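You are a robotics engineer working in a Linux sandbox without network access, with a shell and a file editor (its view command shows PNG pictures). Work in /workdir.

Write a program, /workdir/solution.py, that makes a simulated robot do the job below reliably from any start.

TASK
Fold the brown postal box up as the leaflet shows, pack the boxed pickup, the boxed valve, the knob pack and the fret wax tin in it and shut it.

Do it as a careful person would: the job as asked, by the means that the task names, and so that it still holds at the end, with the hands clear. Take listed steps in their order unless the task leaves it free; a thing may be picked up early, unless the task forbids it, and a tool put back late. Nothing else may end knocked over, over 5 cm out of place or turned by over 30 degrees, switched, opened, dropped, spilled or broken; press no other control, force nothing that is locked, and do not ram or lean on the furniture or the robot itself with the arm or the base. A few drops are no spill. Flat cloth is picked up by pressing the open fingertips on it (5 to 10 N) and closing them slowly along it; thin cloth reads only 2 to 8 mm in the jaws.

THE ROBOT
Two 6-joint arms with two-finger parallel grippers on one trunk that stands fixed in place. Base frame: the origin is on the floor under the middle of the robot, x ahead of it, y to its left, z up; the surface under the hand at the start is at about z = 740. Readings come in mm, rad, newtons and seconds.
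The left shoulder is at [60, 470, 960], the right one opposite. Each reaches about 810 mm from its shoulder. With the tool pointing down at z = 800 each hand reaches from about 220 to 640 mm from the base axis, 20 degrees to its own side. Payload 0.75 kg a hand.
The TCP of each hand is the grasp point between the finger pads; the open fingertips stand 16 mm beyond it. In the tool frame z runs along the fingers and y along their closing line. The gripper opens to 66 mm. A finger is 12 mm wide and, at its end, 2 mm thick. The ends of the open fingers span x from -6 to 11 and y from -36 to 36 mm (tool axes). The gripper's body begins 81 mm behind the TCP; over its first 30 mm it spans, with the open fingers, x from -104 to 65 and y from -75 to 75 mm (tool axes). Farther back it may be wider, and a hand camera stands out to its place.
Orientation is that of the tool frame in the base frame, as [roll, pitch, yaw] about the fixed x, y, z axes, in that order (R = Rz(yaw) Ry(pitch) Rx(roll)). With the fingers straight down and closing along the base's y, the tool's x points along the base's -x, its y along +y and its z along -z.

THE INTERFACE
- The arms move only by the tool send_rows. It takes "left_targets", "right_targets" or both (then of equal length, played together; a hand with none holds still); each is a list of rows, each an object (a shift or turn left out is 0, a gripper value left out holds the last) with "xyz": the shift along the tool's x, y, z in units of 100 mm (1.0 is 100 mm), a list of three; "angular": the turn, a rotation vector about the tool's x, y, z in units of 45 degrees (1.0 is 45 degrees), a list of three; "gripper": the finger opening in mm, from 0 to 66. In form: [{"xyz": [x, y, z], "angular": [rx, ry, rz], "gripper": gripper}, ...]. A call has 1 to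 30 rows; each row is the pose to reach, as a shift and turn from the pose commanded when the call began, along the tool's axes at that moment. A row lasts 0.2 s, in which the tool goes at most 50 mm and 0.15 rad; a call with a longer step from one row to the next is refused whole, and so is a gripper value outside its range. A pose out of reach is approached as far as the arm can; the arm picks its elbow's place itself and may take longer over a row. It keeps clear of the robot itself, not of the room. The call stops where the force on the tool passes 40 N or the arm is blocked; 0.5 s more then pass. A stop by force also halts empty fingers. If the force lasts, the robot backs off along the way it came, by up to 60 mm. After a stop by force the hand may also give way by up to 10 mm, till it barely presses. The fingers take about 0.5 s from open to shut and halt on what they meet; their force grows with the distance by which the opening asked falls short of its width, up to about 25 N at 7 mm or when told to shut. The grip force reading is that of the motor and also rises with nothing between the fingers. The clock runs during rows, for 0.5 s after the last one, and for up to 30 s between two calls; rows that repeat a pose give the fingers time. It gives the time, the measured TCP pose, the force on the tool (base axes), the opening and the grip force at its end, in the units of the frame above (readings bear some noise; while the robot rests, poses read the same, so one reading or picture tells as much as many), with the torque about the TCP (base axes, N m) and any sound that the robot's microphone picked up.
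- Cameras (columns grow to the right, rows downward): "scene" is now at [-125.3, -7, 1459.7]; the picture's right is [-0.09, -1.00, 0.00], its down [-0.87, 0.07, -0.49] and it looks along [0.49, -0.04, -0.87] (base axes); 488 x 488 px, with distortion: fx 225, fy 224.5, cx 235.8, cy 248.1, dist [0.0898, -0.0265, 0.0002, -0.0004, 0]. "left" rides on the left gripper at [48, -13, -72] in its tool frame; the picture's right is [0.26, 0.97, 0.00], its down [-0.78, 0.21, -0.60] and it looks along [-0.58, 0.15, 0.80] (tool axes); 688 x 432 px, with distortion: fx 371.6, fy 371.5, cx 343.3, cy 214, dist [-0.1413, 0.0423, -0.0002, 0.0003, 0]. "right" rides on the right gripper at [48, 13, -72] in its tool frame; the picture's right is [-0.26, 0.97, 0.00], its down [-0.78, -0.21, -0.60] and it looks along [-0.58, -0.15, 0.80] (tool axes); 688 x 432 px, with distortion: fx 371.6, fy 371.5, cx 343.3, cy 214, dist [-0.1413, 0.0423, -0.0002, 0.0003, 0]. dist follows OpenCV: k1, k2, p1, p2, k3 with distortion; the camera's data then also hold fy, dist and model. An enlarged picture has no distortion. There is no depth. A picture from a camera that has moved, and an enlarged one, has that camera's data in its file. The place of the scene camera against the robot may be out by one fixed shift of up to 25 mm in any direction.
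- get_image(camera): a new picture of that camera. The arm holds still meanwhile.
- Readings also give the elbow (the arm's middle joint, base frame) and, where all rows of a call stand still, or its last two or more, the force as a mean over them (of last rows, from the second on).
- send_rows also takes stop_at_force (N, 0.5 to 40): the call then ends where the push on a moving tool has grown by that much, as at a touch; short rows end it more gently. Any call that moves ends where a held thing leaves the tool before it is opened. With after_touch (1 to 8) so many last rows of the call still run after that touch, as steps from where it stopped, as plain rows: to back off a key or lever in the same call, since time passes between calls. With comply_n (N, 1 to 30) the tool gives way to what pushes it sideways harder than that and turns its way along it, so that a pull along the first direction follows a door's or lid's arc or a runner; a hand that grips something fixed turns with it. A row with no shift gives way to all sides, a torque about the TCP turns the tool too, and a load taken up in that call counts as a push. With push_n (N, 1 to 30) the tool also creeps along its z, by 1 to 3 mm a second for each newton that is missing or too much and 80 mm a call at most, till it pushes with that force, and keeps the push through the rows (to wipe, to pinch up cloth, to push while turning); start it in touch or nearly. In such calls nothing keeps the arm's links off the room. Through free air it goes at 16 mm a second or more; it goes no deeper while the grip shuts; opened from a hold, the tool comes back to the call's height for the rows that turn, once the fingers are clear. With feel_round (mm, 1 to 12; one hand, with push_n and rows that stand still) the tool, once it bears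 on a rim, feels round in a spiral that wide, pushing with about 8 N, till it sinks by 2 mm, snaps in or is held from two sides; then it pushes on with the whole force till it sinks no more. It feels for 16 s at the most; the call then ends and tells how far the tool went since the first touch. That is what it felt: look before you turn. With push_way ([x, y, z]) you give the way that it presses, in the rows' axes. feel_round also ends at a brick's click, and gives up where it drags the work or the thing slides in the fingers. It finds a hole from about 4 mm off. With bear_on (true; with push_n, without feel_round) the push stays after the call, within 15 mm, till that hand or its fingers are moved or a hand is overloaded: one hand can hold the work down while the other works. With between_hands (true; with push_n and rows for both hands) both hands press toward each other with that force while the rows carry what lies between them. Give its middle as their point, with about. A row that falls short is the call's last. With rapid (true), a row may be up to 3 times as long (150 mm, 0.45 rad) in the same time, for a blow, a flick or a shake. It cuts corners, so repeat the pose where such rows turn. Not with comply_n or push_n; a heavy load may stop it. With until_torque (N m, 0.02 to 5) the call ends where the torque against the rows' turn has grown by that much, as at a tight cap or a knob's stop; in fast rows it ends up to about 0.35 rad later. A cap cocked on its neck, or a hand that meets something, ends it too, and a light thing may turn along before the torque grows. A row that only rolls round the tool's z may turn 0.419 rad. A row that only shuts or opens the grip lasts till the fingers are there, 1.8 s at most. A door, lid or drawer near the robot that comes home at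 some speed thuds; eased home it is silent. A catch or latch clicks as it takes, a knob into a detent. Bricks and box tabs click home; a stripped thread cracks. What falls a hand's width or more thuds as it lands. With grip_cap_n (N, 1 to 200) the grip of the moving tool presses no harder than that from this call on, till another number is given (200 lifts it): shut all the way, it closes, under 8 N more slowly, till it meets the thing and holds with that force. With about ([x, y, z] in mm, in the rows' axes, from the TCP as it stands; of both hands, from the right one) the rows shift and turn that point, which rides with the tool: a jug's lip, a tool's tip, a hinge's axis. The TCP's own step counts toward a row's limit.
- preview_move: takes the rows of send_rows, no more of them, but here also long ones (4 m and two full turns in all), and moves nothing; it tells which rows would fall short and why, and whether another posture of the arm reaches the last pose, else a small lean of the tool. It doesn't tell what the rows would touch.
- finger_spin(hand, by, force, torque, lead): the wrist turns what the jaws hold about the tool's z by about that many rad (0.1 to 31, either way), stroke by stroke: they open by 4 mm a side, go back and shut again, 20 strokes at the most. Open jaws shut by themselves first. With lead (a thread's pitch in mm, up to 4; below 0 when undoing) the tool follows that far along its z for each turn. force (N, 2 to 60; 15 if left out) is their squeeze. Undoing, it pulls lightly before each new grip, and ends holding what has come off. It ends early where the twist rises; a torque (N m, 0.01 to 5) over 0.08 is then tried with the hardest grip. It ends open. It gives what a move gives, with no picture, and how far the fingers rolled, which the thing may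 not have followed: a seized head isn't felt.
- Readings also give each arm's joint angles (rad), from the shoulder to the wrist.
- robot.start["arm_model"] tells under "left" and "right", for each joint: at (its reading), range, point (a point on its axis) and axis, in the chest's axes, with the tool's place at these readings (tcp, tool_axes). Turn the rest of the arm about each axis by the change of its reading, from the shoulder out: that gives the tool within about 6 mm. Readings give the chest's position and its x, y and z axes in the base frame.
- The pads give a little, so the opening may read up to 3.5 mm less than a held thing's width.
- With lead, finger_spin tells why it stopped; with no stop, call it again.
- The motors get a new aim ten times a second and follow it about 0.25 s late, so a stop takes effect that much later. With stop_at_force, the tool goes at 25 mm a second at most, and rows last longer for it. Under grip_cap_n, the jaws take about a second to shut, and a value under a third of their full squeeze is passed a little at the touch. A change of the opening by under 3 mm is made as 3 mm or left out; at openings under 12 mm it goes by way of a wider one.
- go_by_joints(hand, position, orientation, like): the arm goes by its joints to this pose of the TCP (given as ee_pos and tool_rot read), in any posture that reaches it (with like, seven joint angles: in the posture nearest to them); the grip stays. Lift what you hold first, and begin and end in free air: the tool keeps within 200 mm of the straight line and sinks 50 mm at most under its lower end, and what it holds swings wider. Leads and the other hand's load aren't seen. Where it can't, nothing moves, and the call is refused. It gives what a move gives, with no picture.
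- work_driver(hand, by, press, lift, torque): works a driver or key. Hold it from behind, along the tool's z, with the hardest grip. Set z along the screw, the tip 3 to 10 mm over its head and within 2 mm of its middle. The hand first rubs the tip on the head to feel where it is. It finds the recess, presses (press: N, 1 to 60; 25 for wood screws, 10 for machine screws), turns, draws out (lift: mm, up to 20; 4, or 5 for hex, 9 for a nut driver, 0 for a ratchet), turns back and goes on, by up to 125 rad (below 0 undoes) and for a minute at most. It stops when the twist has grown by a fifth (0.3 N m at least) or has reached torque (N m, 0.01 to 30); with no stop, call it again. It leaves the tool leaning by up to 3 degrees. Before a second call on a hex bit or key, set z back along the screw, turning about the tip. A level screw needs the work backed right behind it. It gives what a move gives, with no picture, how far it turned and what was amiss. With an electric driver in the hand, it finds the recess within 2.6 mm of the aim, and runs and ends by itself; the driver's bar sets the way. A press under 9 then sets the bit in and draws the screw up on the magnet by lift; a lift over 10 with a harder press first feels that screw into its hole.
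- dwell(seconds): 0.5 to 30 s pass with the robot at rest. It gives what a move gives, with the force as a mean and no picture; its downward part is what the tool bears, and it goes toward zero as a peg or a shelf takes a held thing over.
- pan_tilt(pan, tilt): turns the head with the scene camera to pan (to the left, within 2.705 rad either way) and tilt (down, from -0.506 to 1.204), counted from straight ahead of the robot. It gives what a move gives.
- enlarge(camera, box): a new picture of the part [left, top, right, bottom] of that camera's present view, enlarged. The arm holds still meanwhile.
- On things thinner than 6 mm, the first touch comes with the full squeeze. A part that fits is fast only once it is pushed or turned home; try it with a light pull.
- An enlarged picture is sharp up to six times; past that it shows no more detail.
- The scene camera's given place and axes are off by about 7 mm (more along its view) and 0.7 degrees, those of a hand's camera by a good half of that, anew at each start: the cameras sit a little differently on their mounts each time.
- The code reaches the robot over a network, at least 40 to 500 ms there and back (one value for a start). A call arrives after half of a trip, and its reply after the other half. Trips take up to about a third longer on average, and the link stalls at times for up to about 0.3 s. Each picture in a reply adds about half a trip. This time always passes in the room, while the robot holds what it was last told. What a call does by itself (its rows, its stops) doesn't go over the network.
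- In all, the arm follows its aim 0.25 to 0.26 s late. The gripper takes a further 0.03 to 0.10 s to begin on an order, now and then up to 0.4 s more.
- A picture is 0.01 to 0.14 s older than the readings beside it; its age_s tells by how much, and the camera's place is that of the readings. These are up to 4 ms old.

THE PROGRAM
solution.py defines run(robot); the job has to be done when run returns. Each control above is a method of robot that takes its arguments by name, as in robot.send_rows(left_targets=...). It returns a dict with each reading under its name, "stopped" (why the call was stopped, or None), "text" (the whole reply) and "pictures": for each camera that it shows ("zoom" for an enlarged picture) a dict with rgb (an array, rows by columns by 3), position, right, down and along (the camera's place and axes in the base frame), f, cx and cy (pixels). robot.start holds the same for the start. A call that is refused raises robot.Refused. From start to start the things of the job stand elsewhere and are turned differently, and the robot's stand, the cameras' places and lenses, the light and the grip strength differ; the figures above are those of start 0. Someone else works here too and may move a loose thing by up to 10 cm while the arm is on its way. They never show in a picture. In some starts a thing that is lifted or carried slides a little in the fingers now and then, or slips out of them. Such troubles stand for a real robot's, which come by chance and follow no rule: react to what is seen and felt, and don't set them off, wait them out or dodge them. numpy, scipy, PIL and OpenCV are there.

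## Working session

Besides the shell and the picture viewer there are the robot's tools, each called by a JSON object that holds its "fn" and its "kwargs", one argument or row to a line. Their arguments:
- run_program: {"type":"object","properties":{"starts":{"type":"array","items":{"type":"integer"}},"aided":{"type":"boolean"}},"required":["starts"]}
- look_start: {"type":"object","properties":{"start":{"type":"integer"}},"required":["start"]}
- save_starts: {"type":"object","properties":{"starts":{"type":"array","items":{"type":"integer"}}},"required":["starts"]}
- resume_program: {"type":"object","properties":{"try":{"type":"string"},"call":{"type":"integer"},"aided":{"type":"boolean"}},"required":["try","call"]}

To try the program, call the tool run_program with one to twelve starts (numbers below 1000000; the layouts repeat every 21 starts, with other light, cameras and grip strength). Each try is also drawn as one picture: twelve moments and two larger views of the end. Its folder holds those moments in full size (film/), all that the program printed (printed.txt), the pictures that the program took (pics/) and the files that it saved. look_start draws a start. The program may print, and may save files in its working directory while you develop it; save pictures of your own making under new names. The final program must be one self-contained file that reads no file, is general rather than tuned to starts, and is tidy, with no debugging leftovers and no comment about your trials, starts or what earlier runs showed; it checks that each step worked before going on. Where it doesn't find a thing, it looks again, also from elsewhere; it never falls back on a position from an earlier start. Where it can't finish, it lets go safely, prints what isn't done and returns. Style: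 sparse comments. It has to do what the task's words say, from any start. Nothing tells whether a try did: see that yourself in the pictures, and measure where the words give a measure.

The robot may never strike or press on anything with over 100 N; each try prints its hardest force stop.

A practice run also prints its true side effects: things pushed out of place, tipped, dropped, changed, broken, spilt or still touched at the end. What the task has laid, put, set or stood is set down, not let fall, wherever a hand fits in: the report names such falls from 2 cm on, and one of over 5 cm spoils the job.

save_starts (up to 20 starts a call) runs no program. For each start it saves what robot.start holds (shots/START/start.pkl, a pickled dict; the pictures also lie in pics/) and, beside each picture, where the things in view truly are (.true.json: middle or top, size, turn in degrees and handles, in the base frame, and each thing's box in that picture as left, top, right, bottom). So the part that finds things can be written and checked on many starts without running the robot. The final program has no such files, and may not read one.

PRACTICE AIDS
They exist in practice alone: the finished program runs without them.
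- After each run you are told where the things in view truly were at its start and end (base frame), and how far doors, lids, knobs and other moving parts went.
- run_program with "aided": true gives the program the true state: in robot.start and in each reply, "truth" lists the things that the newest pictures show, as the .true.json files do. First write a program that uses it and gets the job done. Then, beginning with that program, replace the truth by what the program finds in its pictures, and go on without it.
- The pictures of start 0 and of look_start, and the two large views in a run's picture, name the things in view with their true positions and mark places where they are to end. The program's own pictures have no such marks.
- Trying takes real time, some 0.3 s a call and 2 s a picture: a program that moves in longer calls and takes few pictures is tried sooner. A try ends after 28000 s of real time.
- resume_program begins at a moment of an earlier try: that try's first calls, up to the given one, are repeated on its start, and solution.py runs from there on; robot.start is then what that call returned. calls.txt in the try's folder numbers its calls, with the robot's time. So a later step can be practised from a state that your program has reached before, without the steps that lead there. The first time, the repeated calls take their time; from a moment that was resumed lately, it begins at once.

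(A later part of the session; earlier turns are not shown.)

```bash
cd /workdir; cat src/p4_job.py
```

```text
# ---------------------------------------------------------------- the job

# Where the box lies for folding its sides and for all later steps: x, and y toward its front wall's hand.
SIDES_PLACE, TRAY_PLACE = (415.0, 28.0), (402.0, 32.0)
TRIES = 4
# Place in box axes, spin, lean and tilt, for a hand whose shoulder lies toward +Y.
CALIBRATION_POSES = [
    (-40, 60, 260, -90, -15, 15), (-130, 100, 220, -105, -10, 60), (-40, -90, 220, -120, -20, 40),
    (-90, 120, 100, -120, 10, -30), (0, -80, 130, 0, 30, 0), (-100, 250, 100, 0, 0, -20), (30, 270, 100, 45, -10, 10),
    (-40, 240, 130, 0, 20, 60), (30, 320, 80, -30, 50, 20), (-30, 320, 100, -90, -10, 50)]
# Corners of the gripper's rail and of the brackets on it, in tool axes.
HULL = np.array([(x, y, z) for xs, ys, zs in (((-28, 28), (-77, 77), (-81, -125)), ((-111,), (-22, 22), (-94, -150)),
                                              ((66,), (-24, 24), (-68, -95))) for x in xs for y in ys for z in zs], float)
GRASP_LEAN = 22
ALL_ROUND = range(0, 360, 30)
SPRUNG = {'front': 34, 'top': 10, 'inner': 60}
TRAY = {'front': 90, 'top': 90, 'inner': 90, **{('side', sx): 90 for sx in (-1, 1)},
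        **{('ear', sx, sy): 90 for sx in (-1, 1) for sy in (-1, 1)}}


def goods():
    return [Item(name, parts, tints, (MAT, BROWN)) for name, parts, tints in (
        ('boxed pickup', block(90, 36, 24), (TEAL,)), ('boxed valve', block(75, 28, 26), (ORANGE,)),
        ('knob pack', block(60, 42, 22), (WHITE, GREY)), ('fret wax tin', disc(48, 21), (YELLOW,)))]


def one_finger(p, R, side, gap):
    """The inner edge of the tip of the open finger that lies toward `side` is at p."""
    return Pose(p, R, gap, (np.clip(2 - 30 * R[2, 0], -4, 8), np.sign(R[:, 1] @ side) * gap / 2, 16))


def shut_tip(p, R):
    return Pose(p, R, 0, (2, -2 * np.sign(R[2, 1]), 16))


def flank(p, R):
    """The flat outside of the lower of the shut fingers is at p; a tip could stick in a seam."""
    return Pose(p, R, 0, (2, -6.6 * np.sign(R[2, 1]), 6))


def pinch(p, R, gap):
    return Pose(p, R, gap, (2, 0, 9))


def grasp(xy, bearing, lean, side, gap):
    """The wrist leans toward `bearing` and the fingers close across it."""
    toward = np.array([cosd(bearing), sind(bearing), 0])
    R = tool_axes(-UP * cosd(lean) - toward * sind(lean), side * (toward * cosd(lean) - UP * sind(lean)))
    return Pose(np.r_[xy, TABLE + 9], R, gap, (2, 0, 16))


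def bearing_of(v):
    return np.degrees(np.arctan2(v[1], v[0]))


def distances(blocked):
    return np.minimum(cv2.distanceTransform((blocked == 0).astype(np.uint8), cv2.DIST_L2, 5), 500) * np.float32(CELL)


class Bench(Rig):
    """Looking, and the moves that all steps share."""

    def __init__(self, robot):
        super().__init__(robot)
        self.box = Box('postal box', blank(), (BROWN,), (MAT, WHITE))
        self.items = {item.name: item for item in goods()}
        self.packed, self.locked, self.pinned, self.place = {}, (), None, SIDES_PLACE
        self.mat = self.headroom = self.missed_at = None

    def above(self, pose, height):
        if self.box.angles.get('back', 0) > 20:
            height = max(height, np.vstack(self.box.corners())[:, 2].max() + 25 - TABLE)
        return pose.slack(max(0, TABLE + height - pose.p[2]) * UP)

    def rise(self, hand, height):
        pose = self.pose(hand)
        if self.pinned and self.pinned[0] == hand:
            self.pinned = None
        return ([pose.slack(), pose.slack(4 * UP)] if pose.push.any() else []) + [self.above(pose, height)]

    def strain(self, hand, pose):
        """How awkward a pose is: joints near their ends, the gripper near the robot's stand, the leaflet or a wall."""
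        q, miss = self.arms[hand].posture(pose)
        hull = pose.tcp + HULL @ pose.R.T
        stand = np.maximum(hull[:, 0] - 182, hull[:, 2] - 833).min()
        excess = (100 * (q[1] - 1.08), 100 * (0.55 - q[2]), 40 * (abs(q[5]) - 2.5), 40 * (0.35 - abs(q[4])), 30 - stand,
                  (25 - sample(self.headroom, cells(hull), 0).min()) / 3)
        return 10 * miss + np.maximum(excess, 0).sum() + abs(q[5]) / 2

    def easiest(self, hand, poses):
        return min(((self.strain(hand, pose), pose) for pose in poses), key=lambda way: way[0])

    def reach(self, hand, pose, height=100):
        """Go up, across and down."""
        self.move({hand: self.rise(hand, height) + [self.above(pose, height)]})
        self.move({hand: pose})

    def swing(self, hand, pose, height=120):
        self.move({hand: self.rise(hand, height)})
        self.transit({hand: pose}, hold=1)

    def is_aside(self, hand):
        return abs(self.pose(hand).p[1]) > 400 and self.pose(hand).p[2] > TABLE + 200

    def aside(self, *hands):
        for hand in hands or HANDS:
            if not self.is_aside(hand):
                self.swing(hand, self.aside_pose(hand))

    @staticmethod
    def aside_pose(hand):
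        return Pose((330, 430 if hand == 'left' else -430, TABLE + 240), DOWN, 66)

    def park(self, hand):
        end = 1 if hand == self.box.hands[1] else -1
        place = self.work_place()
        pose = self.above(Pose(place.p(0, end * 210, 0), place.tool(-90, 0, end * 15), self.pose(hand).grip), 130)
        if self.is_aside(hand):
            self.transit({hand: pose})
        elif np.linalg.norm(self.pose(hand).tcp - pose.tcp) > 30:
            self.reach(hand, pose)

    def withdraw(self):
        """Let go and back away along the fingers."""
        for hand in HANDS:
            pose = self.pose(hand).slack()
            if pose.p[2] < TABLE + 230:
                loose = pose.but(grip=min(66, self.opening(hand) + 40) if self.opening(hand) > 0.7 else 0)
                away = loose.but(-50 * pose.R[:, 2])
                self.move({hand: [pose, loose, loose, loose, away, self.above(away, 130)]}, step=15, grip_cap_n=200)
        self.pinned = None

    def survey(self):
        """A picture of the whole table with the arms out of the way."""
        self.aside()
        return self.overlook(np.array([(x, y, TABLE) for x in (240, 740) for y in (-590, 540)]))

    def see_box(self, expected=None, doubts=None, hand=None):
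        """Find the box again and measure creases: `expected` has their new angles, `doubts` angles that they may have."""
        box = self.box.but(expected)
        shapes = [box] + [box.but({crease: angle}) for crease in doubts or () for angle in doubts[crease]]
        corners = np.vstack([corners for shape in shapes for corners in shape.corners()])
        views = [self.overlook(np.vstack([corners - (60, 60, 0), corners + (60, 60, 0)]))]
        if not self.pinned and not doubts:
            near, far = search(views[0], box, (-3, 0, 3), 10), search(views[0], box, range(-80, 81, 4), 150)
            box = far[1] if far[0] > near[0] + 0.15 else box
        if hand:
            views.append(self.look(hand))
        for crease, angles in (doubts or {}).items():
            box = box.but({crease: best_angle(views, box, crease, angles)})
        seen, deviation = fit(views, box, [crease for crease in box.angles if crease not in self.locked])
        if deviation > 3:
            raise Failed('the box is not seen well')
        self.box = box.but({crease: seen.angles[crease] for crease in (*(expected or ()), *(doubts or ()))},
                           xy=seen.xy, yaw=seen.yaw)
        for crease in doubts or ():
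            angle = fluted_angle(views, self.box, crease) if isinstance(crease, tuple) else None
            if angle is not None:
                self.box = self.box.but({crease: angle})
        return self.box

    def inspect(self, hand, doubts, y=None):
        """Measure the creases from above with a hand's camera."""
        end = 1 if hand == self.box.hands[1] else -1
        self.reach(hand, Pose(self.box.p(0, end * 85 if y is None else y, 170), self.box.tool(90 - 90 * end, 0), 0))
        return self.see_box(doubts=doubts, hand=hand).angles

    def pin(self, hand, x, y, z=3, tilt=None, touch=shut_tip):
        """Hold the box down with shut fingers."""
        if self.pinned == (hand, x, y):
            return
        for other in sorted(HANDS, key=lambda h: self.pose(h).push.any()):
            self.park(other)
        for _ in range(TRIES):
            self.square_up()
            box = self.box
            pose = touch(box.p(x, y, z), box.tool(-90, 0, tilt or (43 if hand == box.hands[1] else -40)))
            self.reach(hand, pose.but(10 * UP - 15 * pose.R[:, 2]))
            if np.linalg.norm(self.see_box().p(x, y, z) - pose.p) < 6:
                self.move({hand: pose.but(8 * UP)}, step=10)
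                self.move({hand: [pose, pose.but(push=-10 * UP)]}, step=3, hold=1)
                if np.linalg.norm(self.see_box().p(x, y, z) - pose.p) < 10:
                    self.pinned = hand, x, y
                    return
            self.park(hand)
        raise Failed('the box does not keep its place')

    def work_place(self):
        x, y = self.place
        return self.box.but(xy=(x, -y * np.sign(np.cos(self.box.yaw))), yaw=np.pi * round(self.box.yaw / np.pi))

    def misplacement(self):
        goal = self.work_place()
        return max(np.linalg.norm(self.box.p(0, y, 0) - goal.p(0, y, 0)) for y in (-FRONT, BACK))

    def square_up(self):
        """Bring the box to where both hands can work on it."""
        for tries in range(TRIES + 1):
            self.see_box()
            if self.misplacement() < (20 if self.locked else 10 if self.place == SIDES_PLACE else 14) + tries:
                return
            self.clear_way()
            self.drag()
        raise Failed('the box does not come to the working place')

    def holds(self):
        """Poses to move the box by: a pinch on the finished front wall, or else a fingertip of each hand on the card."""
        box, goal = self.box, self.work_place()
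        front, back = box.hands
        if self.locked:
            return {front: self.easiest(front, [Pose(box.p(x, -EAR, 36), box.tool(-90, lean, -10), 0, (2, 0, 16))
                                                for x in (0, -45) for lean in (0, 20)])[1]}
        holds, ahead = {}, (-20,) if 'inner' in box.angles else (-20, -108, -168)
        for hand, tilt, rows in ((front, -30, ahead), (back, 30, (160, 210, 260, 310))):
            poses = [shut_tip(box.p(np.clip(goal.xy[0] - box.p(0, y, 0)[0], -60, 60), y, 3), goal.tool(-90, lean, tilt))
                     for y in rows for lean in (0, 20)]
            holds[hand] = min(poses, key=lambda pose: self.strain(hand, pose) + max(0, TABLE_EDGE - pose.p[0])
                              - np.linalg.norm(pose.p - box.origin) / 40).but(push=-9 * UP)
        return holds

    def drag(self):
        holds, before = self.holds(), self.box
        loose = {hand: pose.slack(10 * UP) if pose.push.any() else pose.but(grip=44) for hand, pose in holds.items()}
        self.transit({hand: self.above(pose, 100) for hand, pose in loose.items()})
        if np.linalg.norm(self.see_box().xy - before.xy) < 10:
            self.move(loose, step=15)
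            self.move({hand: [pose.slack(), pose] for hand, pose in holds.items()}, step=3, hold=4)
            for _ in range(3):
                box, goal = self.box, self.work_place()
                stages = [box.but(xy=box.xy + (goal.xy - box.xy) * t, yaw=box.yaw + (goal.yaw - box.yaw) * t)
                          for t in np.linspace(0.2, 1, 5)]
                ways = {hand: [box.carried(self.pose(hand), stage, self.locked) for stage in stages] for hand in holds}
                for hand, way in ways.items():
                    pull = -0.6 * holds[hand].push[2] * unit(way[-1].p - self.pose(hand).p)
                    ways[hand] = [pose.but(push=holds[hand].push + pull) for pose in way]
                self.move(ways, step=8, hold=1)
                self.box = goal
                self.see_box()
                if not 5 < self.misplacement() < 45:
                    break
            self.move({hand: self.pose(hand).slack(grip=loose[hand].grip) for hand in holds}, hold=2)
            self.move({hand: self.pose(hand).but(8 * UP) for hand in holds}, step=4)
        self.move({hand: self.rise(hand, 100) for hand in holds})
        for hand in HANDS:
            self.park(hand)

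    def prepare(self):
        self.call('pan_tilt', pan=0, tilt=0.9)
        for hand in HANDS:
            self.arms[hand].calibrate(np.zeros(len(ARM_ERRORS)))
            self.anchor(hand, self.aside_pose(hand).p, DOWN)
            self.settle(hand)
        self.scene, self.scene_errors = View(self.call('get_image', camera='scene')['pictures']['scene']), np.zeros(6)
        score, self.box = search(self.survey(), self.box.but(xy=(450, 0)), range(0, 360, 4), 400)
        if score < 0.9:
            raise Failed('the flat box is not seen')
        before, views = self.see_box(), {hand: [] for hand in HANDS}
        seen_at = search(self.survey(), before, (0,), 130)[1].xy
        for hand, yaw in zip(HANDS, (0, np.pi)):
            frame = self.box.but(xy=(SIDES_PLACE[0], 0), yaw=yaw)
            for pose in CALIBRATION_POSES:
                self.transit({hand: Pose(frame.p(*pose[:3]), frame.tool(*pose[3:]), 66)}, hold=2)
                views[hand].append(self.look(hand))
            self.transit({hand: self.aside_pose(hand)})
        if np.linalg.norm(search(self.survey(), before, (0,), 130)[1].xy - seen_at) > 5:
            raise Failed('the box was moved during the calibration')
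        self.box, share = calibrate(self, self.box, self.overlook(np.vstack(self.box.corners())), views)
        if share < 0.8:
            raise Failed('the pictures of the flat box do not agree')
        off_mat = (self.survey().flat() != MAT).astype(np.uint8)
        off_mat[(GRID[..., 0] < 600) & (abs(GRID[..., 1]) < 500)] = 0
        self.headroom = distances(cv2.morphologyEx(off_mat, cv2.MORPH_OPEN, np.ones((40, 40), np.uint8)))


class Packer(Bench):
    """Finding, moving and packing the four things."""

    def find(self, view, name, within=900):
        item, free = self.items[name], self.headroom > 8
        score, item = search(view, item, (0,) if item.is_round else range(0, 180, 10), within, free)
        score, item = search(view, item, (0,) if item.is_round else (-5, 0, 5), 30, free)
        if score < 0.9:
            return None
        item = fit([view], item, reaches=(6, 4, 3))[0]
        self.items[name] = item.but(yaw=0) if item.is_round else item
        return self.items[name]

    def find_anywhere(self, name):
        view = self.survey()
        self.mat = view.flat() == MAT
        if self.find(view, name, 20) or self.find(view, name):
            return self.items[name]
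        for hand, way in zip(HANDS, (1, -1)):
            for y in (400, 220, 20):
                self.swing(hand, grasp((360, way * y), 180, 0, 1, 66).but(230 * UP))
                if self.find(self.look(hand), name):
                    return self.items[name]
            self.aside(hand)
        raise Failed(f'the {name} is not seen')

    def plan_carry(self, hand, item, xy, bearings):
        """The strain, the grasp and the pose that sets the thing down, for the easiest way to carry it."""
        others = distances(raster([other.corners()[0] for other in self.items.values() if other.name != item.name]))
        ways = []
        for side in (1, -1):
            end_strain, end = self.easiest(hand, [grasp(xy, bearing, GRASP_LEAN, side, 0) for bearing in bearings])
            for turn in range(0, 360, 30 if item.is_round else 180):
                start = grasp(item.xy, np.degrees(item.yaw) + turn, GRASP_LEAN, side, min(66, item.size[1] + 20))
                room = sample(others, cells(start.p + np.outer((-1, 1), start.R[:, 1]) * (start.grip / 2 + 4)), 0).min()
                strain = self.strain(hand, start) + self.strain(hand, self.hover(start)) / 2 + end_strain
                ways.append((strain + max(0, 14 - room) / 2, start, end))
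        return min(ways, key=lambda way: way[0])

    @staticmethod
    def hover(pose):
        return pose.but(pose.R @ (20, 0, -60) + 40 * UP, grip=66)

    def nearer_hand(self, p):
        return 'left' if p[1] > 0 else 'right'

    def aim_at(self, hand, name, pose):
        """Look at a thing from over `pose`; true if it lies where it was thought to."""
        before = self.items[name]
        self.swing(hand, self.hover(pose))
        item = self.find(self.look(hand), name, 130)
        if item:
            return np.linalg.norm(item.xy - before.xy) < 25
        # If the hand's camera misses a thing twice where the scene camera shows it, the latter is trusted.
        missed_at, self.missed_at = self.missed_at, before.xy
        return missed_at is not None and np.linalg.norm(missed_at - before.xy) < 5

    def slide(self, hand, name, xy):
        """Draw a thing toward a place with a fingertip."""
        _, pose = self.easiest(hand, [grasp(self.items[name].xy, bearing, lean, side, 0)
                                      for bearing in ALL_ROUND for lean in (10, 36) for side in (1, -1)])
        if self.aim_at(hand, name, pose):
            item = self.items[name]
            pose = pose.but(p=item.p(0, 0, item.size[2] + 2))
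            pressed = pose.but(push=-5 * UP)
            self.move({hand: pose.but(15 * UP)})
            self.move({hand: [pose, pressed, pressed.but(p=np.r_[xy, pose.p[2]])]}, step=6, hold=1)

    def carry(self, hand, name, goal, height):
        """Take a thing to the place that goal() gives, with one of its bearings."""
        if not self.aim_at(hand, name, self.plan_carry(hand, self.items[name], *goal())[1]):
            return
        strain, start, end = self.plan_carry(hand, self.items[name], *goal())
        if strain > 25 or np.linalg.norm(turn_between(self.pose(hand).R, start.R)) > 0.7:
            return
        self.move({hand: start.but(-40 * start.R[:, 2])})
        self.move({hand: start}, step=10)
        start = start.but(grip=0)
        self.move({hand: start}, hold=4)
        if not self.is_held(hand, self.items[name]):
            self.let_go(hand)
            return
        try:
            self.move({hand: start.but(8 * UP)}, step=4)
            for _ in range(TRIES):
                self.bring(hand, end, height)
                self.see_box()
                end = end.but(p=np.r_[goal()[0], end.p[2]])
                if self.lower(hand, end, height):
                    break
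            else:
                raise Failed(f'the {name} finds no room')
        except Failed:
            if self.opening(hand) > 15:
                self.bring(hand, start, height)
                self.lower(hand, start, height)
                self.let_go(hand)
            raise
        self.let_go(hand)
        self.items[name] = self.items[name].but(xy=end.p[:2])

    def is_held(self, hand, item):
        """True if the fingers have closed across the thing's width, near its middle."""
        score, seen = search(self.look(hand), item, (0,), 50)
        return 15 < self.opening(hand) < item.size[1] + 4 and (score < 0.8 or np.linalg.norm(seen.xy - item.xy) < 14)

    def bring(self, hand, pose, height):
        self.move({hand: self.above(self.pose(hand), height)})
        self.transit({hand: self.above(pose, height)})
        if self.opening(hand) < 15:
            raise Failed('the thing is not in the fingers')

    def lower(self, hand, pose, height):
        """True if the held thing has got all the way down."""
        self.move({hand: self.above(pose, height)})
        self.move({hand: [pose.but(25 * UP), pose.but(2 * UP)]}, step=8, hold=1)
        return self.tip(hand)[2] < pose.p[2] + 16

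    def let_go(self, hand):
        pose = self.pose(hand).but(grip=self.opening(hand) + 6)
        self.move({hand: pose}, hold=2)
        self.move({hand: [pose.but(-25 * pose.R[:, 2]), pose.but(50 * UP - 25 * pose.R[:, 2])]}, step=12)

    def needed_room(self):
        """The part of the table that the box and the hands that fold it take up."""
        goal = self.work_place()
        flat = [np.vstack(replace(box, angles={}).corners()) for box in (self.box, goal)]
        strip = np.array([goal.p(x, y, 0) for x in (-25, 35) for y in (-275, 400)])
        return distances(raster([np.vstack(flat), strip])) < 25

    def parking(self, hand, item):
        shoulder = self.arms[hand].true.points[1, :2]
        own = distances(shadow(item, self.scene.camera[0])) < 12
        free = (self.mat | own | (raster(self.box.corners()) > 0)).astype(np.uint8)
        free = cv2.morphologyEx(free, cv2.MORPH_CLOSE, np.ones((5, 5), np.uint8))
        radius, reach = np.hypot(*item.size[:2]) / 2, np.linalg.norm(GRID[..., :2] - shoulder, axis=-1)
        lack = (np.maximum(radius + 10 - distances(self.needed_room()), 0) + np.maximum(52 - distances(free == 0), 0)
                + np.maximum(abs(reach - 430) - 120, 0))
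        return GRID[..., :2].reshape(-1, 2)[np.argmin(30 * lack + np.linalg.norm(GRID[..., :2] - item.xy, axis=-1))]

    def set_aside(self, name):
        """Move a thing to a free place within easy reach."""
        item = self.items[name]
        hand = self.nearer_hand(item.xy)
        xy = self.parking(hand, item)
        if self.plan_carry(hand, item, xy, ALL_ROUND)[0] > 20:
            self.slide(hand, name, xy)
        else:
            self.carry(hand, name, lambda: (xy, ALL_ROUND), 100 if self.box.angles else 57)

    def clear_way(self):
        names = [name for name in self.items if name not in self.packed]
        for _ in range(4 * TRIES):
            view = self.survey()
            self.mat = view.flat() == MAT
            self.see_box()
            items, room = [self.find(view, name) or self.find_anywhere(name) for name in names], self.needed_room()
            in_the_way = [item for item in items if (raster(item.corners()) & room).any()]
            if not in_the_way:
                return
            self.set_aside(in_the_way[0].name)
        raise Failed('things are still in the way')

    def place_in_box(self, name):
        """A free place for a thing and the fingers. The lid's hand, which has farther to reach, fills the nearer part."""
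        plans = {'right': ((48, 10), (4, 20), (-44, 35), (-43, -27)), 'left': ((-48, 10), (-4, 10), (44, -22), (43, 42))}
        planned = plans[self.box.hands[0]][list(self.items).index(name)]
        length, width = self.items[name].size[:2] / 2
        spots = np.array([(x, y, 0) for x in np.arange(width - 74, 75 - width, 2)
                          for y in np.arange(max(-30, length - 57), min(45, 75 - length), 2)])
        edge = self.items[name].parts['body'].rim[0][:, (1, 0, 2)] * (1 + 4 / width, 1, 0)
        taken = distances(raster([self.box.origin + corners @ self.box.R.T for corners in self.packed.values()]))
        room = sample(taken, cells(self.box.origin + (spots[:, None] + edge) @ self.box.R.T), 0)
        lack = np.maximum(5 - room, 0).sum(1)
        return self.box.p(*spots[np.argmin(5 * lack + np.linalg.norm(spots[:, :2] - planned, axis=1))])[:2]

    def is_inside(self, item):
        x, y, _ = self.box.local(item.corners()[0]).T
        return abs(x).max() < 86 and y.min() > -62 and y.max() < 80

    def pack(self, name):
        for _ in range(2 * TRIES):
            item = self.find_anywhere(name)
            hand = self.nearer_hand(item.xy)

            def goal():
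                return self.place_in_box(name), [bearing_of(self.box.d(0, 1 if hand == self.box.hands[1] else -1, 0))]

            self.see_box()
            if self.is_inside(item):
                self.packed[name] = self.box.local(item.corners()[0])
                return
            if self.misplacement() > 30:
                self.square_up()
            elif self.plan_carry(hand, item, *goal())[0] > 20:
                self.set_aside(name)
            else:
                self.carry(hand, name, goal, 100)
        raise Failed(f'the {name} is not in the box')
```

```bash
cd /workdir; cat dev/peek.py; cat dev/mont.py; python3 dev/mont.py 2 500 runs/055_start65/film/11_1256s.png runs/055_start65/pics/550_zoom.png runs/055_start65/pics/581_zoom.png runs/055_start65/pics/582_zoom.png; ls pics/m.png
```

```text
import cv2
def run(robot):
    r=robot.enlarge(camera='scene',box=[200,170,320,290]); cv2.imwrite('peek.png',r['pictures']['zoom']['rgb'][...,::-1])
    for h in('left','right'): cv2.imwrite(h+'.png',robot.get_image(camera=h)['pictures'][h]['rgb'][...,::-1])
    print([(t['name'][16:],t.get('now'),t.get('centre'),t.get('tilt')) for t in r['truth'] if t['name'][17:] in('','lid','lid flap','back wall')])
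import sys,cv2,numpy as np
def mont(files,out,cols=3,h=600):
    a=[]
    for f in files:
        x=cv2.imread(f) if isinstance(f,str) else f
        x=cv2.resize(x,(int(x.shape[1]*h/x.shape[0]),h),interpolation=cv2.INTER_CUBIC if h>x.shape[0] else cv2.INTER_AREA)
        if isinstance(f,str): cv2.putText(x,f.split('/')[-1][:-4],(4,18),0,0.6,(0,255,255),2)
        a.append(x)
    rows=[np.hstack(a[i:i+cols]) for i in range(0,len(a),cols)]
    W=max(r.shape[1] for r in rows)
    cv2.imwrite(out,np.vstack([np.pad(r,((0,0),(0,W-r.shape[1]),(0,0))) for r in rows]))
if __name__=='__main__':
    mont(sys.argv[3:],'/workdir/pics/m.png',int(sys.argv[1]),int(sys.argv[2]))
pics/m.png
```

View /workdir/pics/m.png

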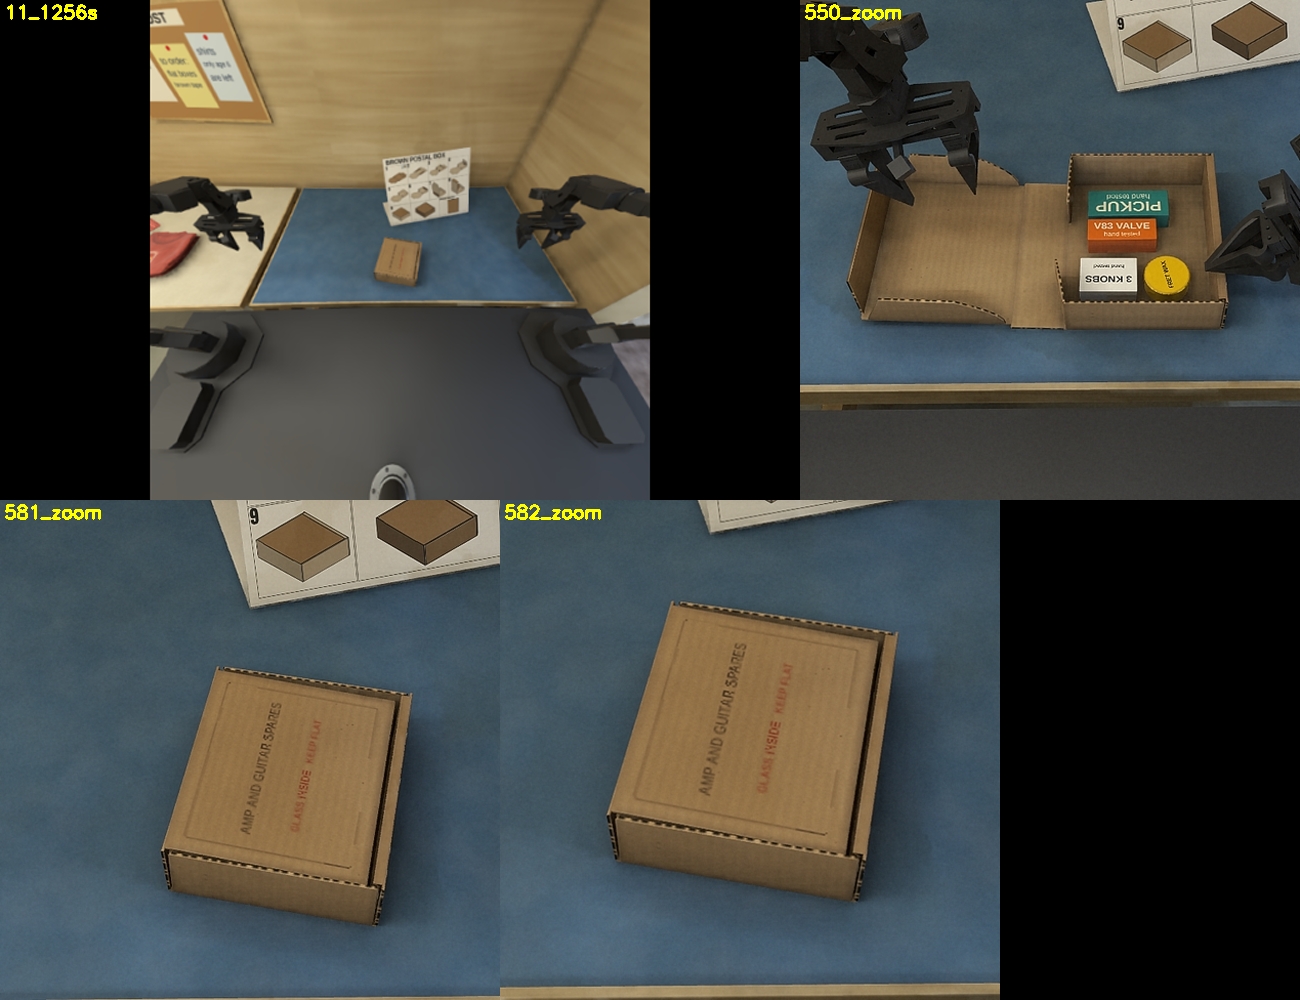

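```bash
cd /workdir; cp solution.py keep/dbg_055.py; cat > solution.py <<'EOF'
import cv2
def run(robot):
    r=robot.enlarge(camera='scene',box=[190,190,330,330]); cv2.imwrite('peek.png',r['pictures']['zoom']['rgb'][...,::-1])
    for h in('left','right'): cv2.imwrite(h+'.png',robot.get_image(camera=h)['pictures'][h]['rgb'][...,::-1])
    print([(t['name'][16:],t.get('now'),t.get('centre'),t.get('turn'),t.get('tilt')) for t in r['truth'] if t['name'][17:] in('','lid','lid flap','back wall')])
EOF
```

```text
(no output)
```

{"fn": "resume_program", "kwargs": {
  "try": "055_start65",
  "call": 506,
  "aided": true
}}

```text
start 65: the program ran to its end; ended at 1192 s after 3 calls; force stops 0; side effects: spares box lid is still touched; spares box roll is still touched; picture: runs/056_start65/film.png
truly, at the start (base frame, mm): brown postal box middle [418.0, -69.0, 741.0], turned 20.0 degrees; boxed pickup middle [309.0, -349.0, 752.0], turned -135.0 degrees; brown postal box inside top [417.0, -67.0, 743.0], turned 20.0 degrees; boxed valve middle [529.0, -338.0, 753.0], turned 143.0 degrees; knob pack middle [399.0, 326.0, 751.0], turned -20.0 degrees; fret wax tin middle [600.0, 150.0, 750.0], turned 102.0 degrees; brown postal box left front ear middle [339.0, -212.0, 741.0], turned to -0.0 degrees (shut 90.0, open 0.0); brown postal box front wall middle [455.0, -170.0, 741.0], turned to -0.0 degrees (shut 90.0, open 0.0); brown postal box wall top middle [465.0, -199.0, 741.0], turned to -0.0 degrees (shut 90.0, open 0.0); brown postal box left side middle [302.0, -111.0, 741.0], turned to 0.0 degrees (shut 90.0, open 0.0); brown postal box left lid wing middle [239.0, 95.0, 741.0], turned to 0.0 degrees (shut 90.0, open 0.0); brown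 postal box inner wall middle [475.0, -226.0, 741.0], turned to -0.0 degrees (shut 90.0, open 0.0); brown postal box lid middle [345.0, 130.0, 741.0], turned to -0.0 degrees (shut 90.0, open 0.0); brown postal box left back ear middle [265.0, -10.0, 741.0], turned to 0.0 degrees (shut 90.0, open 0.0); brown postal box back wall middle [381.0, 33.0, 741.0], turned to -0.0 degrees (shut 90.0, open 0.0); brown postal box lid flap middle [312.0, 222.0, 741.0], turned to 0.0 degrees (shut 90.0, open 0.0)
truly, at the end (base frame, mm): brown postal box middle [407.0, -33.0, 741.0], turned -3.0 degrees; boxed valve middle [420.0, -12.0, 756.0], turned -92.0 degrees; knob pack middle [364.0, 5.0, 754.0], turned 87.0 degrees; fret wax tin middle [362.0, -56.0, 753.0], turned 11.0 degrees; brown postal box lid flap middle [404.0, -96.0, 865.0], turned to 74.4 degrees (shut 90.0, open 0.0); brown postal box wall top middle [404.0, -111.0, 795.0], turned to 88.1 degrees (shut 90.0, open 0.0); brown postal box inner wall middle [404.0, -107.0, 769.0], turned to 91.1 degrees (shut 90.0, open 0.0); brown postal box front wall middle [403.0, -114.0, 768.0], turned to 90.5 degrees (shut 90.0, open 0.0); brown postal box lid middle [408.0, -16.0, 837.0], turned to 55.7 degrees (shut 90.0, open 0.0); brown postal box left lid wing middle [315.0, -25.0, 822.0], turned to 87.2 degrees (shut 90.0, open 0.0); brown postal box left side middle [311.0, -28.0, 768.0], turned to 89.2 degrees (shut 90.0, open 0.0); brown postal box right lid wing middle [500.0, -34.0, 822.0], turned to 87.2 degrees (shut 90.0, open 0.0); brown postal box left back ear middle [344.0, 48.0, 768.0], turned to 90.0 degrees (shut 90.0, open 0.0); brown postal box back wall middle [411.0, 48.0, 768.0], turned to 90.5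 degrees (shut 90.0, open 0.0); leaflet middle [797.0, -184.0, 873.0], turned -76.0 degrees
truly, parts that move: brown postal box left front ear turns from 90 (shut) to 0 (open) degrees: -0 at the start, -50 to 158.1 on the way, 90.8 at the end; brown postal box front wall turns from 90 (shut) to 0 (open) degrees: -0 at the start, -0.1 to 90.5 on the way, 90.5 at the end; brown postal box wall top turns from 90 (shut) to 0 (open) degrees: -0 at the start, -0.1 to 89 on the way, 88.1 at the end; brown postal box left side turns from 90 (shut) to 0 (open) degrees: 0 at the start, 0 to 152.2 on the way, 89.2 at the end; brown postal box left lid wing turns from 90 (shut) to 0 (open) degrees: 0 at the start, -0.2 to 143.6 on the way, 87.2 at the end; brown postal box inner wall turns from 90 (shut) to 0 (open) degrees: -0 at the start, -0 to 128.1 on the way, 91.1 at the end; brown postal box lid turns from 90 (shut) to 0 (open) degrees: -0 at the start, -0.1 to 55.7 on the way, 55.7 at the end; brown postal box left back ear turns from 90 (shut) to 0 (open) degrees: 0 at the start, -49.9 to 152.9 on the way, 90 at the end
[('', None, [407.0, -33.0, 741.0], None, 0), ('', None, [457.0, -21.0, 755.0], None, 0), ('', None, [420.0, -12.0, 756.0], None, 0), ('', None, [364.0, 5.0, 754.0], None, 0), ('', None, [361.0, -56.0, 753.0], None, 0), (' lid flap', 74.4, [404.0, -95.0, 866.0], None, None), (' lid', 55.2, [408.0, -15.0, 838.0], None, None)]
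```

```bash
cd /workdir; for r in runs/051_* runs/054_* runs/055_*; do echo $r; grep -E "SEE (pin:[0-9]+<shut|lid_gap)" $r/log.txt | tail -2 | cut -c1-130; grep -E "m shut" $r/log.txt | sed -n '2p;7,14p' | cut -c1-190 | awk '{print "     "$0}' | grep -E " (-34|-78|-66|-77)\.| -66\. " ; done
```

```text
runs/051_start42
runs/051_start45
505 SEE pin:827<shut:1405 [408.3 -31. ] 0.4 err[ 2.6 -2.7] -0.3 back=0 lid=0 
534 SEE lid_gap:1450<shut:1446 [408.9 -29.7] -0.3 err[ 1.9 -3. ] -0.3 back=88 lid=89 
     519   m shut:1436<logged:1575 r [-45. -78.  86.] e[-0.1  0.1  0.8] g0.0/0 F[-5. -3.  3.] l [  8. -47. 107.] e[ 0.5  1.  -2.6] g66.0/66 F[-8. 11.  1.]
     520   m shut:1436<logged:1575 r [-45. -66.  83.] e[ 1.9 -0.6  0.3] g0.0/0 F[-4. -7.  3.] l [  8. -48. 105.] e[ 0.8  0.1 -2.4] g66.0/66 F[-9. 11.  1.]
     521   m shut:1436<logged:1575 r [-45. -66.  74.] e[ 1.5  0.7 -0.1] g0.0/0 F[-4. -5.  4.] l [  8. -51.  94.] e[ 0.3  1.1 -3.2] g66.0/66 F[-9. 11.  3.]
runs/051_start48
630 SEE pin:827<shut:1405 [408.7  33.3] 179.6 err[ 2.6 -2. ] -0.3 back=0 lid=0(2) 
659 SEE lid_gap:1450<shut:1446 [408.9  31.7] 180.4 err[ 2.3 -2. ] 0.1 back=88 lid=89 
     644   m shut:1436<logged:1575 l [-45. -78.  86.] e[ 0.4  0.2 -0.3] g0.0/0 F[-5. -5.  4.] r [  8. -47. 107.] e[ 2.1  0.1 -1.7] g65.8/66 F[-9. 12.  1.]
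     645   m shut:1436<logged:1575 l [-45. -66.  83.] e[ 1.8 -0.7 -0.3] g0.0/0 F[-4. -6.  5.] r [  8. -48. 105.] e[ 1.2 -2.2 -1.1] g65.8/66 F[-4.  5.  2.]
     646   m shut:1436<logged:1575 l [-45. -66.  74.] e[ 1.3  0.3 -0.2] g0.0/0 F[-4. -4.  4.] r [  8. -51.  94.] e[ 0.7 -0.1 -1.3] g65.8/66 F[-8. 10.  2.]
runs/051_start50
485 SEE pin:827<shut:1405 [406.5 -29.7] 1.0 err[-0.3  6. ] 0.7 back=0 lid=0(2) 
514 SEE lid_gap:1450<shut:1446 [404.7 -29. ] 0.5 err[-0.3  5.7] 0.5 back=87 lid=90 
     499   m shut:1436<logged:1575 r [-45. -78.  86.] e[ 0.4  0.1 -2.1] g0.0/0 F[-6. -5.  4.] l [  8. -47. 107.] e[ 1.   0.  -1.5] g65.5/66 F[-7. 11.  3.]
     500   m shut:1436<logged:1575 r [-45. -66.  83.] e[ 1.9 -1.1 -1. ] g0.0/0 F[-4. -5.  3.] l [  8. -48. 105.] e[ 1.1 -0.4 -2.3] g65.5/66 F[-7.  9.  2.]
     501   m shut:1436<logged:1575 r [-45. -66.  74.] e[ 1.6 -0.7 -1.3] g0.0/0 F[-5. -4.  3.] l [  8. -51.  94.] e[ 1.1  0.6 -2.7] g65.5/66 F[-7. 10.  1.]
runs/051_start51
474 SEE pin:827<shut:1405 [413.6 -26.3] 0.3 err[-5.2  1.4] 0.0 back=0 lid=0(2) 
503 SEE lid_gap:1450<shut:1446 [412.6 -24. ] -0.4 err[-5.1  1.4] -0.1 back=87 lid=90 
     488   m shut:1436<logged:1575 r [-45. -78.  86.] e[ 0.4 -0.6 -0.8] g0.0/0 F[-5. -5.  4.] l [  8. -47. 107.] e[-0.3  1.  -1.3] g66.0/66 F[-8. 12.  2.]
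     489   m shut:1436<logged:1575 r [-45. -66.  83.] e[ 1.8 -1.1 -1.4] g0.0/0 F[-5. -6.  4.] l [  8. -48. 105.] e[ 0.4 -0.2 -3.4] g66.0/66 F[-9. 11.  2.]
     490   m shut:1436<logged:1575 r [-45. -66.  74.] e[ 2.1 -0.7 -0.8] g0.0/0 F[-5. -5.  3.] l [  8. -51.  94.] e[ 0.4  1.  -3.1] g66.0/66 F[-10.  11.   3.]
runs/051_start55
516 SEE pin:827<shut:1405 [407.9 -22.5] -0.5 err[ 0.6 -2.9] -0.2 back=0 lid=0 
545 SEE lid_gap:1450<shut:1446 [407.1 -20.9] -1.1 err[ 0.1 -3.8] -0.4 back=88 lid=90 
     530   m shut:1436<logged:1575 r [-45. -78.  86.] e[ 1.2  0.1 -0.8] g0.0/0 F[-4. -4.  3.] l [  8. -47. 107.] e[ 1.5 -0.1 -2.1] g65.8/66 F[-9. 10.  2.]
     531   m shut:1436<logged:1575 r [-45. -66.  83.] e[ 2.4 -0.5 -0.9] g0.0/0 F[-4. -6.  3.] l [  8. -48. 105.] e[ 0.5 -0.1 -1.7] g65.8/66 F[-8. 10.  2.]
     532   m shut:1436<logged:1575 r [-45. -66.  74.] e[1.  0.8 0.5] g0.0/0 F[-3. -5.  3.] l [  8. -51.  94.] e[ 1.7  1.7 -2.6] g65.8/66 F[-7. 11.  2.]
runs/051_start60
508 SEE pin:827<shut:1405 [410.  -27.7] 0.6 err[1.2 2. ] 0.3 back=0 lid=0 
537 SEE lid_gap:1450<shut:1446 [409.7 -27.3] -0.6 err[0.7 2.1] 0.1 back=87 lid=90 
     522   m shut:1436<logged:1575 r [-45. -78.  86.] e[ 0.8 -1.  -1. ] g0.0/0 F[-5. -5.  3.] l [  8. -47. 107.] e[ 1.7  0.2 -3.5] g66.0/66 F[-9. 12.  2.]
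     523   m shut:1436<logged:1575 r [-45. -66.  83.] e[ 2.5 -1.2 -0.7] g0.0/0 F[-3. -5.  3.] l [  8. -48. 105.] e[ 0.8  0.4 -2.8] g66.0/66 F[-4.  7.  2.]
     524   m shut:1436<logged:1575 r [-45. -66.  74.] e[1.7 0.8 1.2] g0.0/0 F[-2. -3.  4.] l [  8. -51.  94.] e[ 0.7  0.4 -4.4] g66.0/66 F[-8. 11.  2.]
runs/051_start61
476 SEE pin:827<shut:1405 [405.7 -28.9] 1.3 err[-6.9  1.5] 0.1 back=0 lid=0 
505 SEE lid_gap:1450<shut:1446 [404.5 -26.6] 0.6 err[-7.5  0.8] -0.1 back=87 lid=90 
     490   m shut:1436<logged:1575 r [-45. -78.  86.] e[ 1.9 -0.5  0. ] g0.0/0 F[-5. -4.  2.] l [  8. -47. 107.] e[ 2.6 -1.  -1.6] g65.5/66 F[0. 2. 2.]
     491   m shut:1436<logged:1575 r [-45. -66.  83.] e[ 2.2 -1.5  1.1] g0.0/0 F[-5. -6.  4.] l [  8. -48. 105.] e[ 1.7 -0.8 -0.5] g65.5/66 F[-2.  4.  3.]
     492   m shut:1436<logged:1575 r [-45. -66.  74.] e[1.8 0.4 0.9] g0.0/0 F[-4. -4.  3.] l [  8. -51.  94.] e[ 1.1  1.4 -3.2] g65.5/66 F[-6. 10.  2.]
runs/054_start61
runs/055_start42
516 SEE pin:844<shut:1440 [407.8 -28.8] 1.0 err[-4.4 -4.5] -0.4 back=0 lid=0(2) 
545 SEE lid_gap:1487<shut:1483 [407.7 -27.7] 0.8 err[-4.6 -4.7] -0.2 back=88 lid=90 
     530   m shut:1471<logged:1608 r [-45. -78.  86.] e[ 1.8 -0.5  0.6] g0.0/0 F[-5. -4.  4.] l [  8. -47. 107.] e[ 1.3 -0.5 -1.1] g65.9/66 F[-2.  5.  2.]
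     531   m shut:1471<logged:1608 r [-45. -66.  83.] e[ 1.9 -0.6  0.3] g0.0/0 F[-5. -5.  4.] l [  8. -48. 105.] e[ 1.9 -2.8 -1.2] g65.9/66 F[ 2. -2.  4.]
     532   m shut:1471<logged:1608 r [-45. -66.  74.] e[2.4 0.5 1.6] g0.0/0 F[-4. -4.  4.] l [  8. -51.  94.] e[ 0.4 -0.6 -2.7] g65.9/66 F[-7. 10.  3.]
runs/055_start64
475 SEE pin:844<shut:1440 [412.7 -30.2] 0.4 err[ 2.1 -0.6] 0.0 back=0 lid=0 
504 SEE lid_gap:1487<shut:1483 [412.2 -29.2] -0.1 err[ 1.9 -1.1] 0.2 back=88 lid=89 
     489   m shut:1471<logged:1608 r [-45. -78.  86.] e[ 0.5  0.1 -1.7] g0.0/0 F[-5. -5.  3.] l [  8. -47. 107.] e[ 2.8  0.1 -1.7] g65.9/66 F[-4.  6.  2.]
     490   m shut:1471<logged:1608 r [-45. -66.  83.] e[ 1.1 -0.8 -2. ] g0.0/0 F[-6. -6.  4.] l [  8. -48. 105.] e[ 1.7  0.5 -3.6] g65.8/66 F[-8. 11.  2.]
     491   m shut:1471<logged:1608 r [-45. -66.  74.] e[ 0.5 -0.6 -1.3] g0.0/0 F[-5. -5.  3.] l [  8. -51.  94.] e[ 1.6  1.3 -3.7] g65.8/66 F[-8. 12.  1.]
runs/055_start65
495 SEE pin:844<shut:1440 [410.1 -24.8] -0.4 err[8.7 1.1] 0.1 back=0 lid=0(2) 
524 SEE lid_gap:1487<shut:1483 [424.4 -35.4] -11.7 err[  6.7 -17.6] 178.4 back=87 lid=90 
     509   m shut:1471<logged:1608 r [-45. -78.  86.] e[ 2.2 -3.8 -4.6] g0.0/0 F[-4. -7. -0.] l [  8. -47. 107.] e[ 3.6 -1.4  5.5] g66.0/66 F[1. 3. 7.]
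     510   m shut:1471<logged:1608 r [-45. -66.  83.] e[ 2.4 -4.6 -6.2] g0.0/0 F[-3. -6. -0.] l [  8. -48. 105.] e[ 3.1 -1.3  7.8] g65.7/66 F[-6.  9.  7.]
     511   m shut:1471<logged:1608 r [-45. -66.  74.] e[ 0.1 -0.8 -3.8] g0.0/0 F[-3. -5.  2.] l [  8. -51.  94.] e[ 0.9 -1.2 -0.2] g66.0/66 F[-3.  4.  3.]
runs/055_start67
491 SEE pin:844<shut:1440 [410.2 -30. ] 361.6 err[6.3 2.5] 0.2 back=0 lid=0 
520 SEE lid_gap:1487<shut:1483 [411.  -26.9] 360.1 err[6.  2.1] 0.1 back=88 lid=89 
     505   m shut:1471<logged:1608 r [-45. -78.  86.] e[ 1.4 -0.1 -0.2] g0.0/0 F[-5. -4.  4.] l [  8. -47. 107.] e[ 1.1 -0.5 -2.2] g65.7/66 F[-7. 10.  2.]
     506   m shut:1471<logged:1608 r [-45. -66.  83.] e[ 1.4 -0.3 -0.4] g0.0/0 F[-5. -6.  3.] l [  8. -48. 105.] e[ 0.6 -0.1 -3. ] g65.7/66 F[-8. 11.  2.]
     507   m shut:1471<logged:1608 r [-45. -66.  74.] e[ 0.7  1.3 -0.1] g0.0/0 F[-5. -5.  3.] l [  8. -51.  94.] e[ 1.5  0.3 -2.8] g65.7/66 F[-8. 12.  2.]
runs/055_start69
492 SEE pin:844<shut:1440 [417.1  31.5] 177.1 err[ 2.3 -0.9] 0.0 back=0 lid=0 
521 SEE lid_gap:1487<shut:1483 [416.2  28.4] 177.3 err[ 2.2 -0.9] 0.1 back=87 lid=90 
     506   m shut:1471<logged:1608 l [-45. -78.  86.] e[ 1.   0.2 -1. ] g0.0/0 F[-3. -3.  2.] r [  8. -47. 107.] e[ 0.6  0.5 -3.3] g65.7/66 F[-8. 12.  1.]
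     507   m shut:1471<logged:1608 l [-45. -66.  83.] e[ 0.4 -0.5 -1.3] g0.0/0 F[-5. -6.  3.] r [  8. -48. 105.] e[ 1.1  0.2 -1.4] g65.7/66 F[-8. 11.  2.]
     508   m shut:1471<logged:1608 l [-45. -66.  74.] e[ 1.7 -0.1 -0.4] g0.0/0 F[-6. -5.  4.] r [  8. -51.  94.] e[ 1.5  0.8 -2.6] g65.7/66 F[-7. 12.  3.]
runs/055_start70
507 SEE pin:844<shut:1440 [408.1 -30.7] 360.1 err[ 3.  -2.5] -0.5 back=0(2) lid=0 
536 SEE lid_gap:1487<shut:1483 [407.8 -28.4] 359.9 err[ 2.4 -3. ] -0.4 back=87 lid=90 
     521   m shut:1471<logged:1608 r [-45. -78.  86.] e[ 0.9 -0.5 -1.2] g0.0/0 F[-5. -4.  3.] l [  8. -47. 107.] e[-1.1 -0.  -1.5] g66.0/66 F[-10.  12.   2.]
     522   m shut:1471<logged:1608 r [-45. -66.  83.] e[ 1.8 -0.8 -1.7] g0.0/0 F[-4. -5.  4.] l [  8. -48. 105.] e[-0.7 -0.8 -1. ] g66.0/66 F[-6.  8.  3.]
     523   m shut:1471<logged:1608 r [-45. -66.  74.] e[ 0.8  0.6 -1.4] g0.0/0 F[-4. -4.  4.] l [  8. -51.  94.] e[-1.   0.7 -3.1] g66.0/66 F[-9. 12.  2.]grep: runs/054_start61/log.txt: No such file or directory
grep: runs/054_start61/log.txt: No such file or directory
```

View /workdir/runs/056_start65/peek.png

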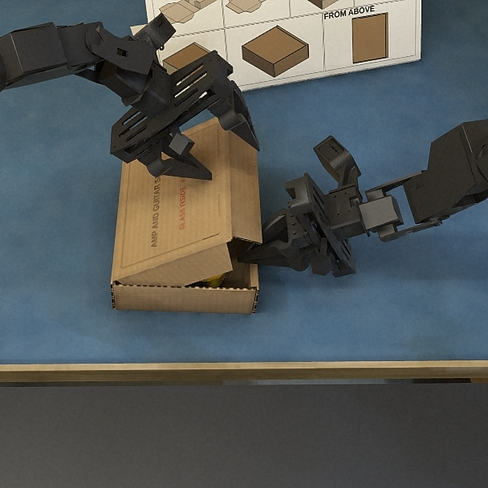

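{"fn": "resume_program", "kwargs": {
  "try": "055_start65",
  "call": 504,
  "aided": true
}}

```text
start 65: the program ran to its end; ended at 1180 s after 3 calls; force stops 0; side effects: spares box roll is still touched; spares box lid is still touched; picture: runs/057_start65/film.png
truly, at the start (base frame, mm): brown postal box middle [418.0, -69.0, 741.0], turned 20.0 degrees; boxed pickup middle [309.0, -349.0, 752.0], turned -135.0 degrees; brown postal box inside top [417.0, -67.0, 743.0], turned 20.0 degrees; boxed valve middle [529.0, -338.0, 753.0], turned 143.0 degrees; knob pack middle [399.0, 326.0, 751.0], turned -20.0 degrees; fret wax tin middle [600.0, 150.0, 750.0], turned 102.0 degrees; brown postal box left front ear middle [339.0, -212.0, 741.0], turned to -0.0 degrees (shut 90.0, open 0.0); brown postal box front wall middle [455.0, -170.0, 741.0], turned to -0.0 degrees (shut 90.0, open 0.0); brown postal box wall top middle [465.0, -199.0, 741.0], turned to -0.0 degrees (shut 90.0, open 0.0); brown postal box left side middle [302.0, -111.0, 741.0], turned to 0.0 degrees (shut 90.0, open 0.0); brown postal box left lid wing middle [239.0, 95.0, 741.0], turned to 0.0 degrees (shut 90.0, open 0.0); brown postal box inner wall middle [475.0, -226.0, 741.0], turned to -0.0 degrees (shut 90.0, open 0.0); brown postal box lid middle [345.0, 130.0, 741.0], turned to -0.0 degrees (shut 90.0, open 0.0); brown postal box left back ear middle [265.0, -10.0, 741.0], turned to 0.0 degrees (shut 90.0, open 0.0); brown postal box back wall middle [381.0, 33.0, 741.0], turned to -0.0 degrees (shut 90.0, open 0.0); brown postal box lid flap middle [312.0, 222.0, 741.0], turned to 0.0 degrees (shut 90.0, open 0.0)
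truly, at the end (base frame, mm): brown postal box middle [407.0, -33.0, 741.0], turned -3.0 degrees; boxed pickup middle [457.0, -21.0, 755.0], turned 88.0 degrees; brown postal box inside top [407.0, -32.0, 743.0], turned -3.0 degrees; boxed valve middle [420.0, -12.0, 756.0], turned -92.0 degrees; knob pack middle [364.0, 5.0, 754.0], turned 87.0 degrees; fret wax tin middle [361.0, -57.0, 753.0], turned 11.0 degrees; brown postal box wall top middle [404.0, -111.0, 795.0], turned to 88.1 degrees (shut 90.0, open 0.0); brown postal box inner wall middle [404.0, -107.0, 769.0], turned to 91.1 degrees (shut 90.0, open 0.0); brown postal box front wall middle [403.0, -115.0, 768.0], turned to 90.5 degrees (shut 90.0, open 0.0); brown postal box lid middle [416.0, 158.0, 808.0], turned to 15.1 degrees (shut 90.0, open 0.0); brown postal box left side middle [310.0, -29.0, 768.0], turned to 89.2 degrees (shut 90.0, open 0.0); brown postal box lid flap middle [418.0, 211.0, 876.0], turned to 71.3 degrees (shut 90.0, open 0.0); brown postal box left lid wing middle [322.0, 153.0, 827.0], turned to 85.6 degrees (shut 90.0, open 0.0); brown postal box right lid wing middle [509.0, 144.0, 827.0], turned to 86.6 degrees (shut 90.0, open 0.0); brown postal box left back ear middle [343.0, 52.0, 768.0], turned to 82.5 degrees (shut 90.0, open 0.0); brown postal box back wall middle [412.0, 73.0, 752.0], turned to 22.4 degrees (shut 90.0, open 0.0)
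truly, parts that move: brown postal box left front ear turns from 90 (shut) to 0 (open) degrees: -0 at the start, -50 to 158.1 on the way, 90.8 at the end; brown postal box front wall turns from 90 (shut) to 0 (open) degrees: -0 at the start, -0.1 to 90.5 on the way, 90.5 at the end; brown postal box wall top turns from 90 (shut) to 0 (open) degrees: -0 at the start, -0.1 to 89 on the way, 88.1 at the end; brown postal box left side turns from 90 (shut) to 0 (open) degrees: 0 at the start, 0 to 152.2 on the way, 89.2 at the end; brown postal box left lid wing turns from 90 (shut) to 0 (open) degrees: 0 at the start, -0.2 to 143.6 on the way, 85.6 at the end; brown postal box inner wall turns from 90 (shut) to 0 (open) degrees: -0 at the start, -0 to 128.1 on the way, 91.1 at the end; brown postal box lid turns from 90 (shut) to 0 (open) degrees: -0 at the start, -0.1 to 30.9 on the way, 15.1 at the end; brown postal box left back ear turns from 90 (shut) to 0 (open) degrees: 0 at the start, -49.9 to 152.9 on the way, 82.5 at the end
[('', None, [407.0, -33.0, 741.0], None, 0), ('', None, [457.0, -21.0, 755.0], None, 0), ('', None, [420.0, -12.0, 756.0], None, 0), ('', None, [364.0, 5.0, 754.0], None, 0), ('', None, [361.0, -57.0, 753.0], None, 0), (' lid', 15.1, [416.0, 158.0, 808.0], None, None), (' lid flap', 71.3, [418.0, 211.0, 876.0], None, None)]
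```

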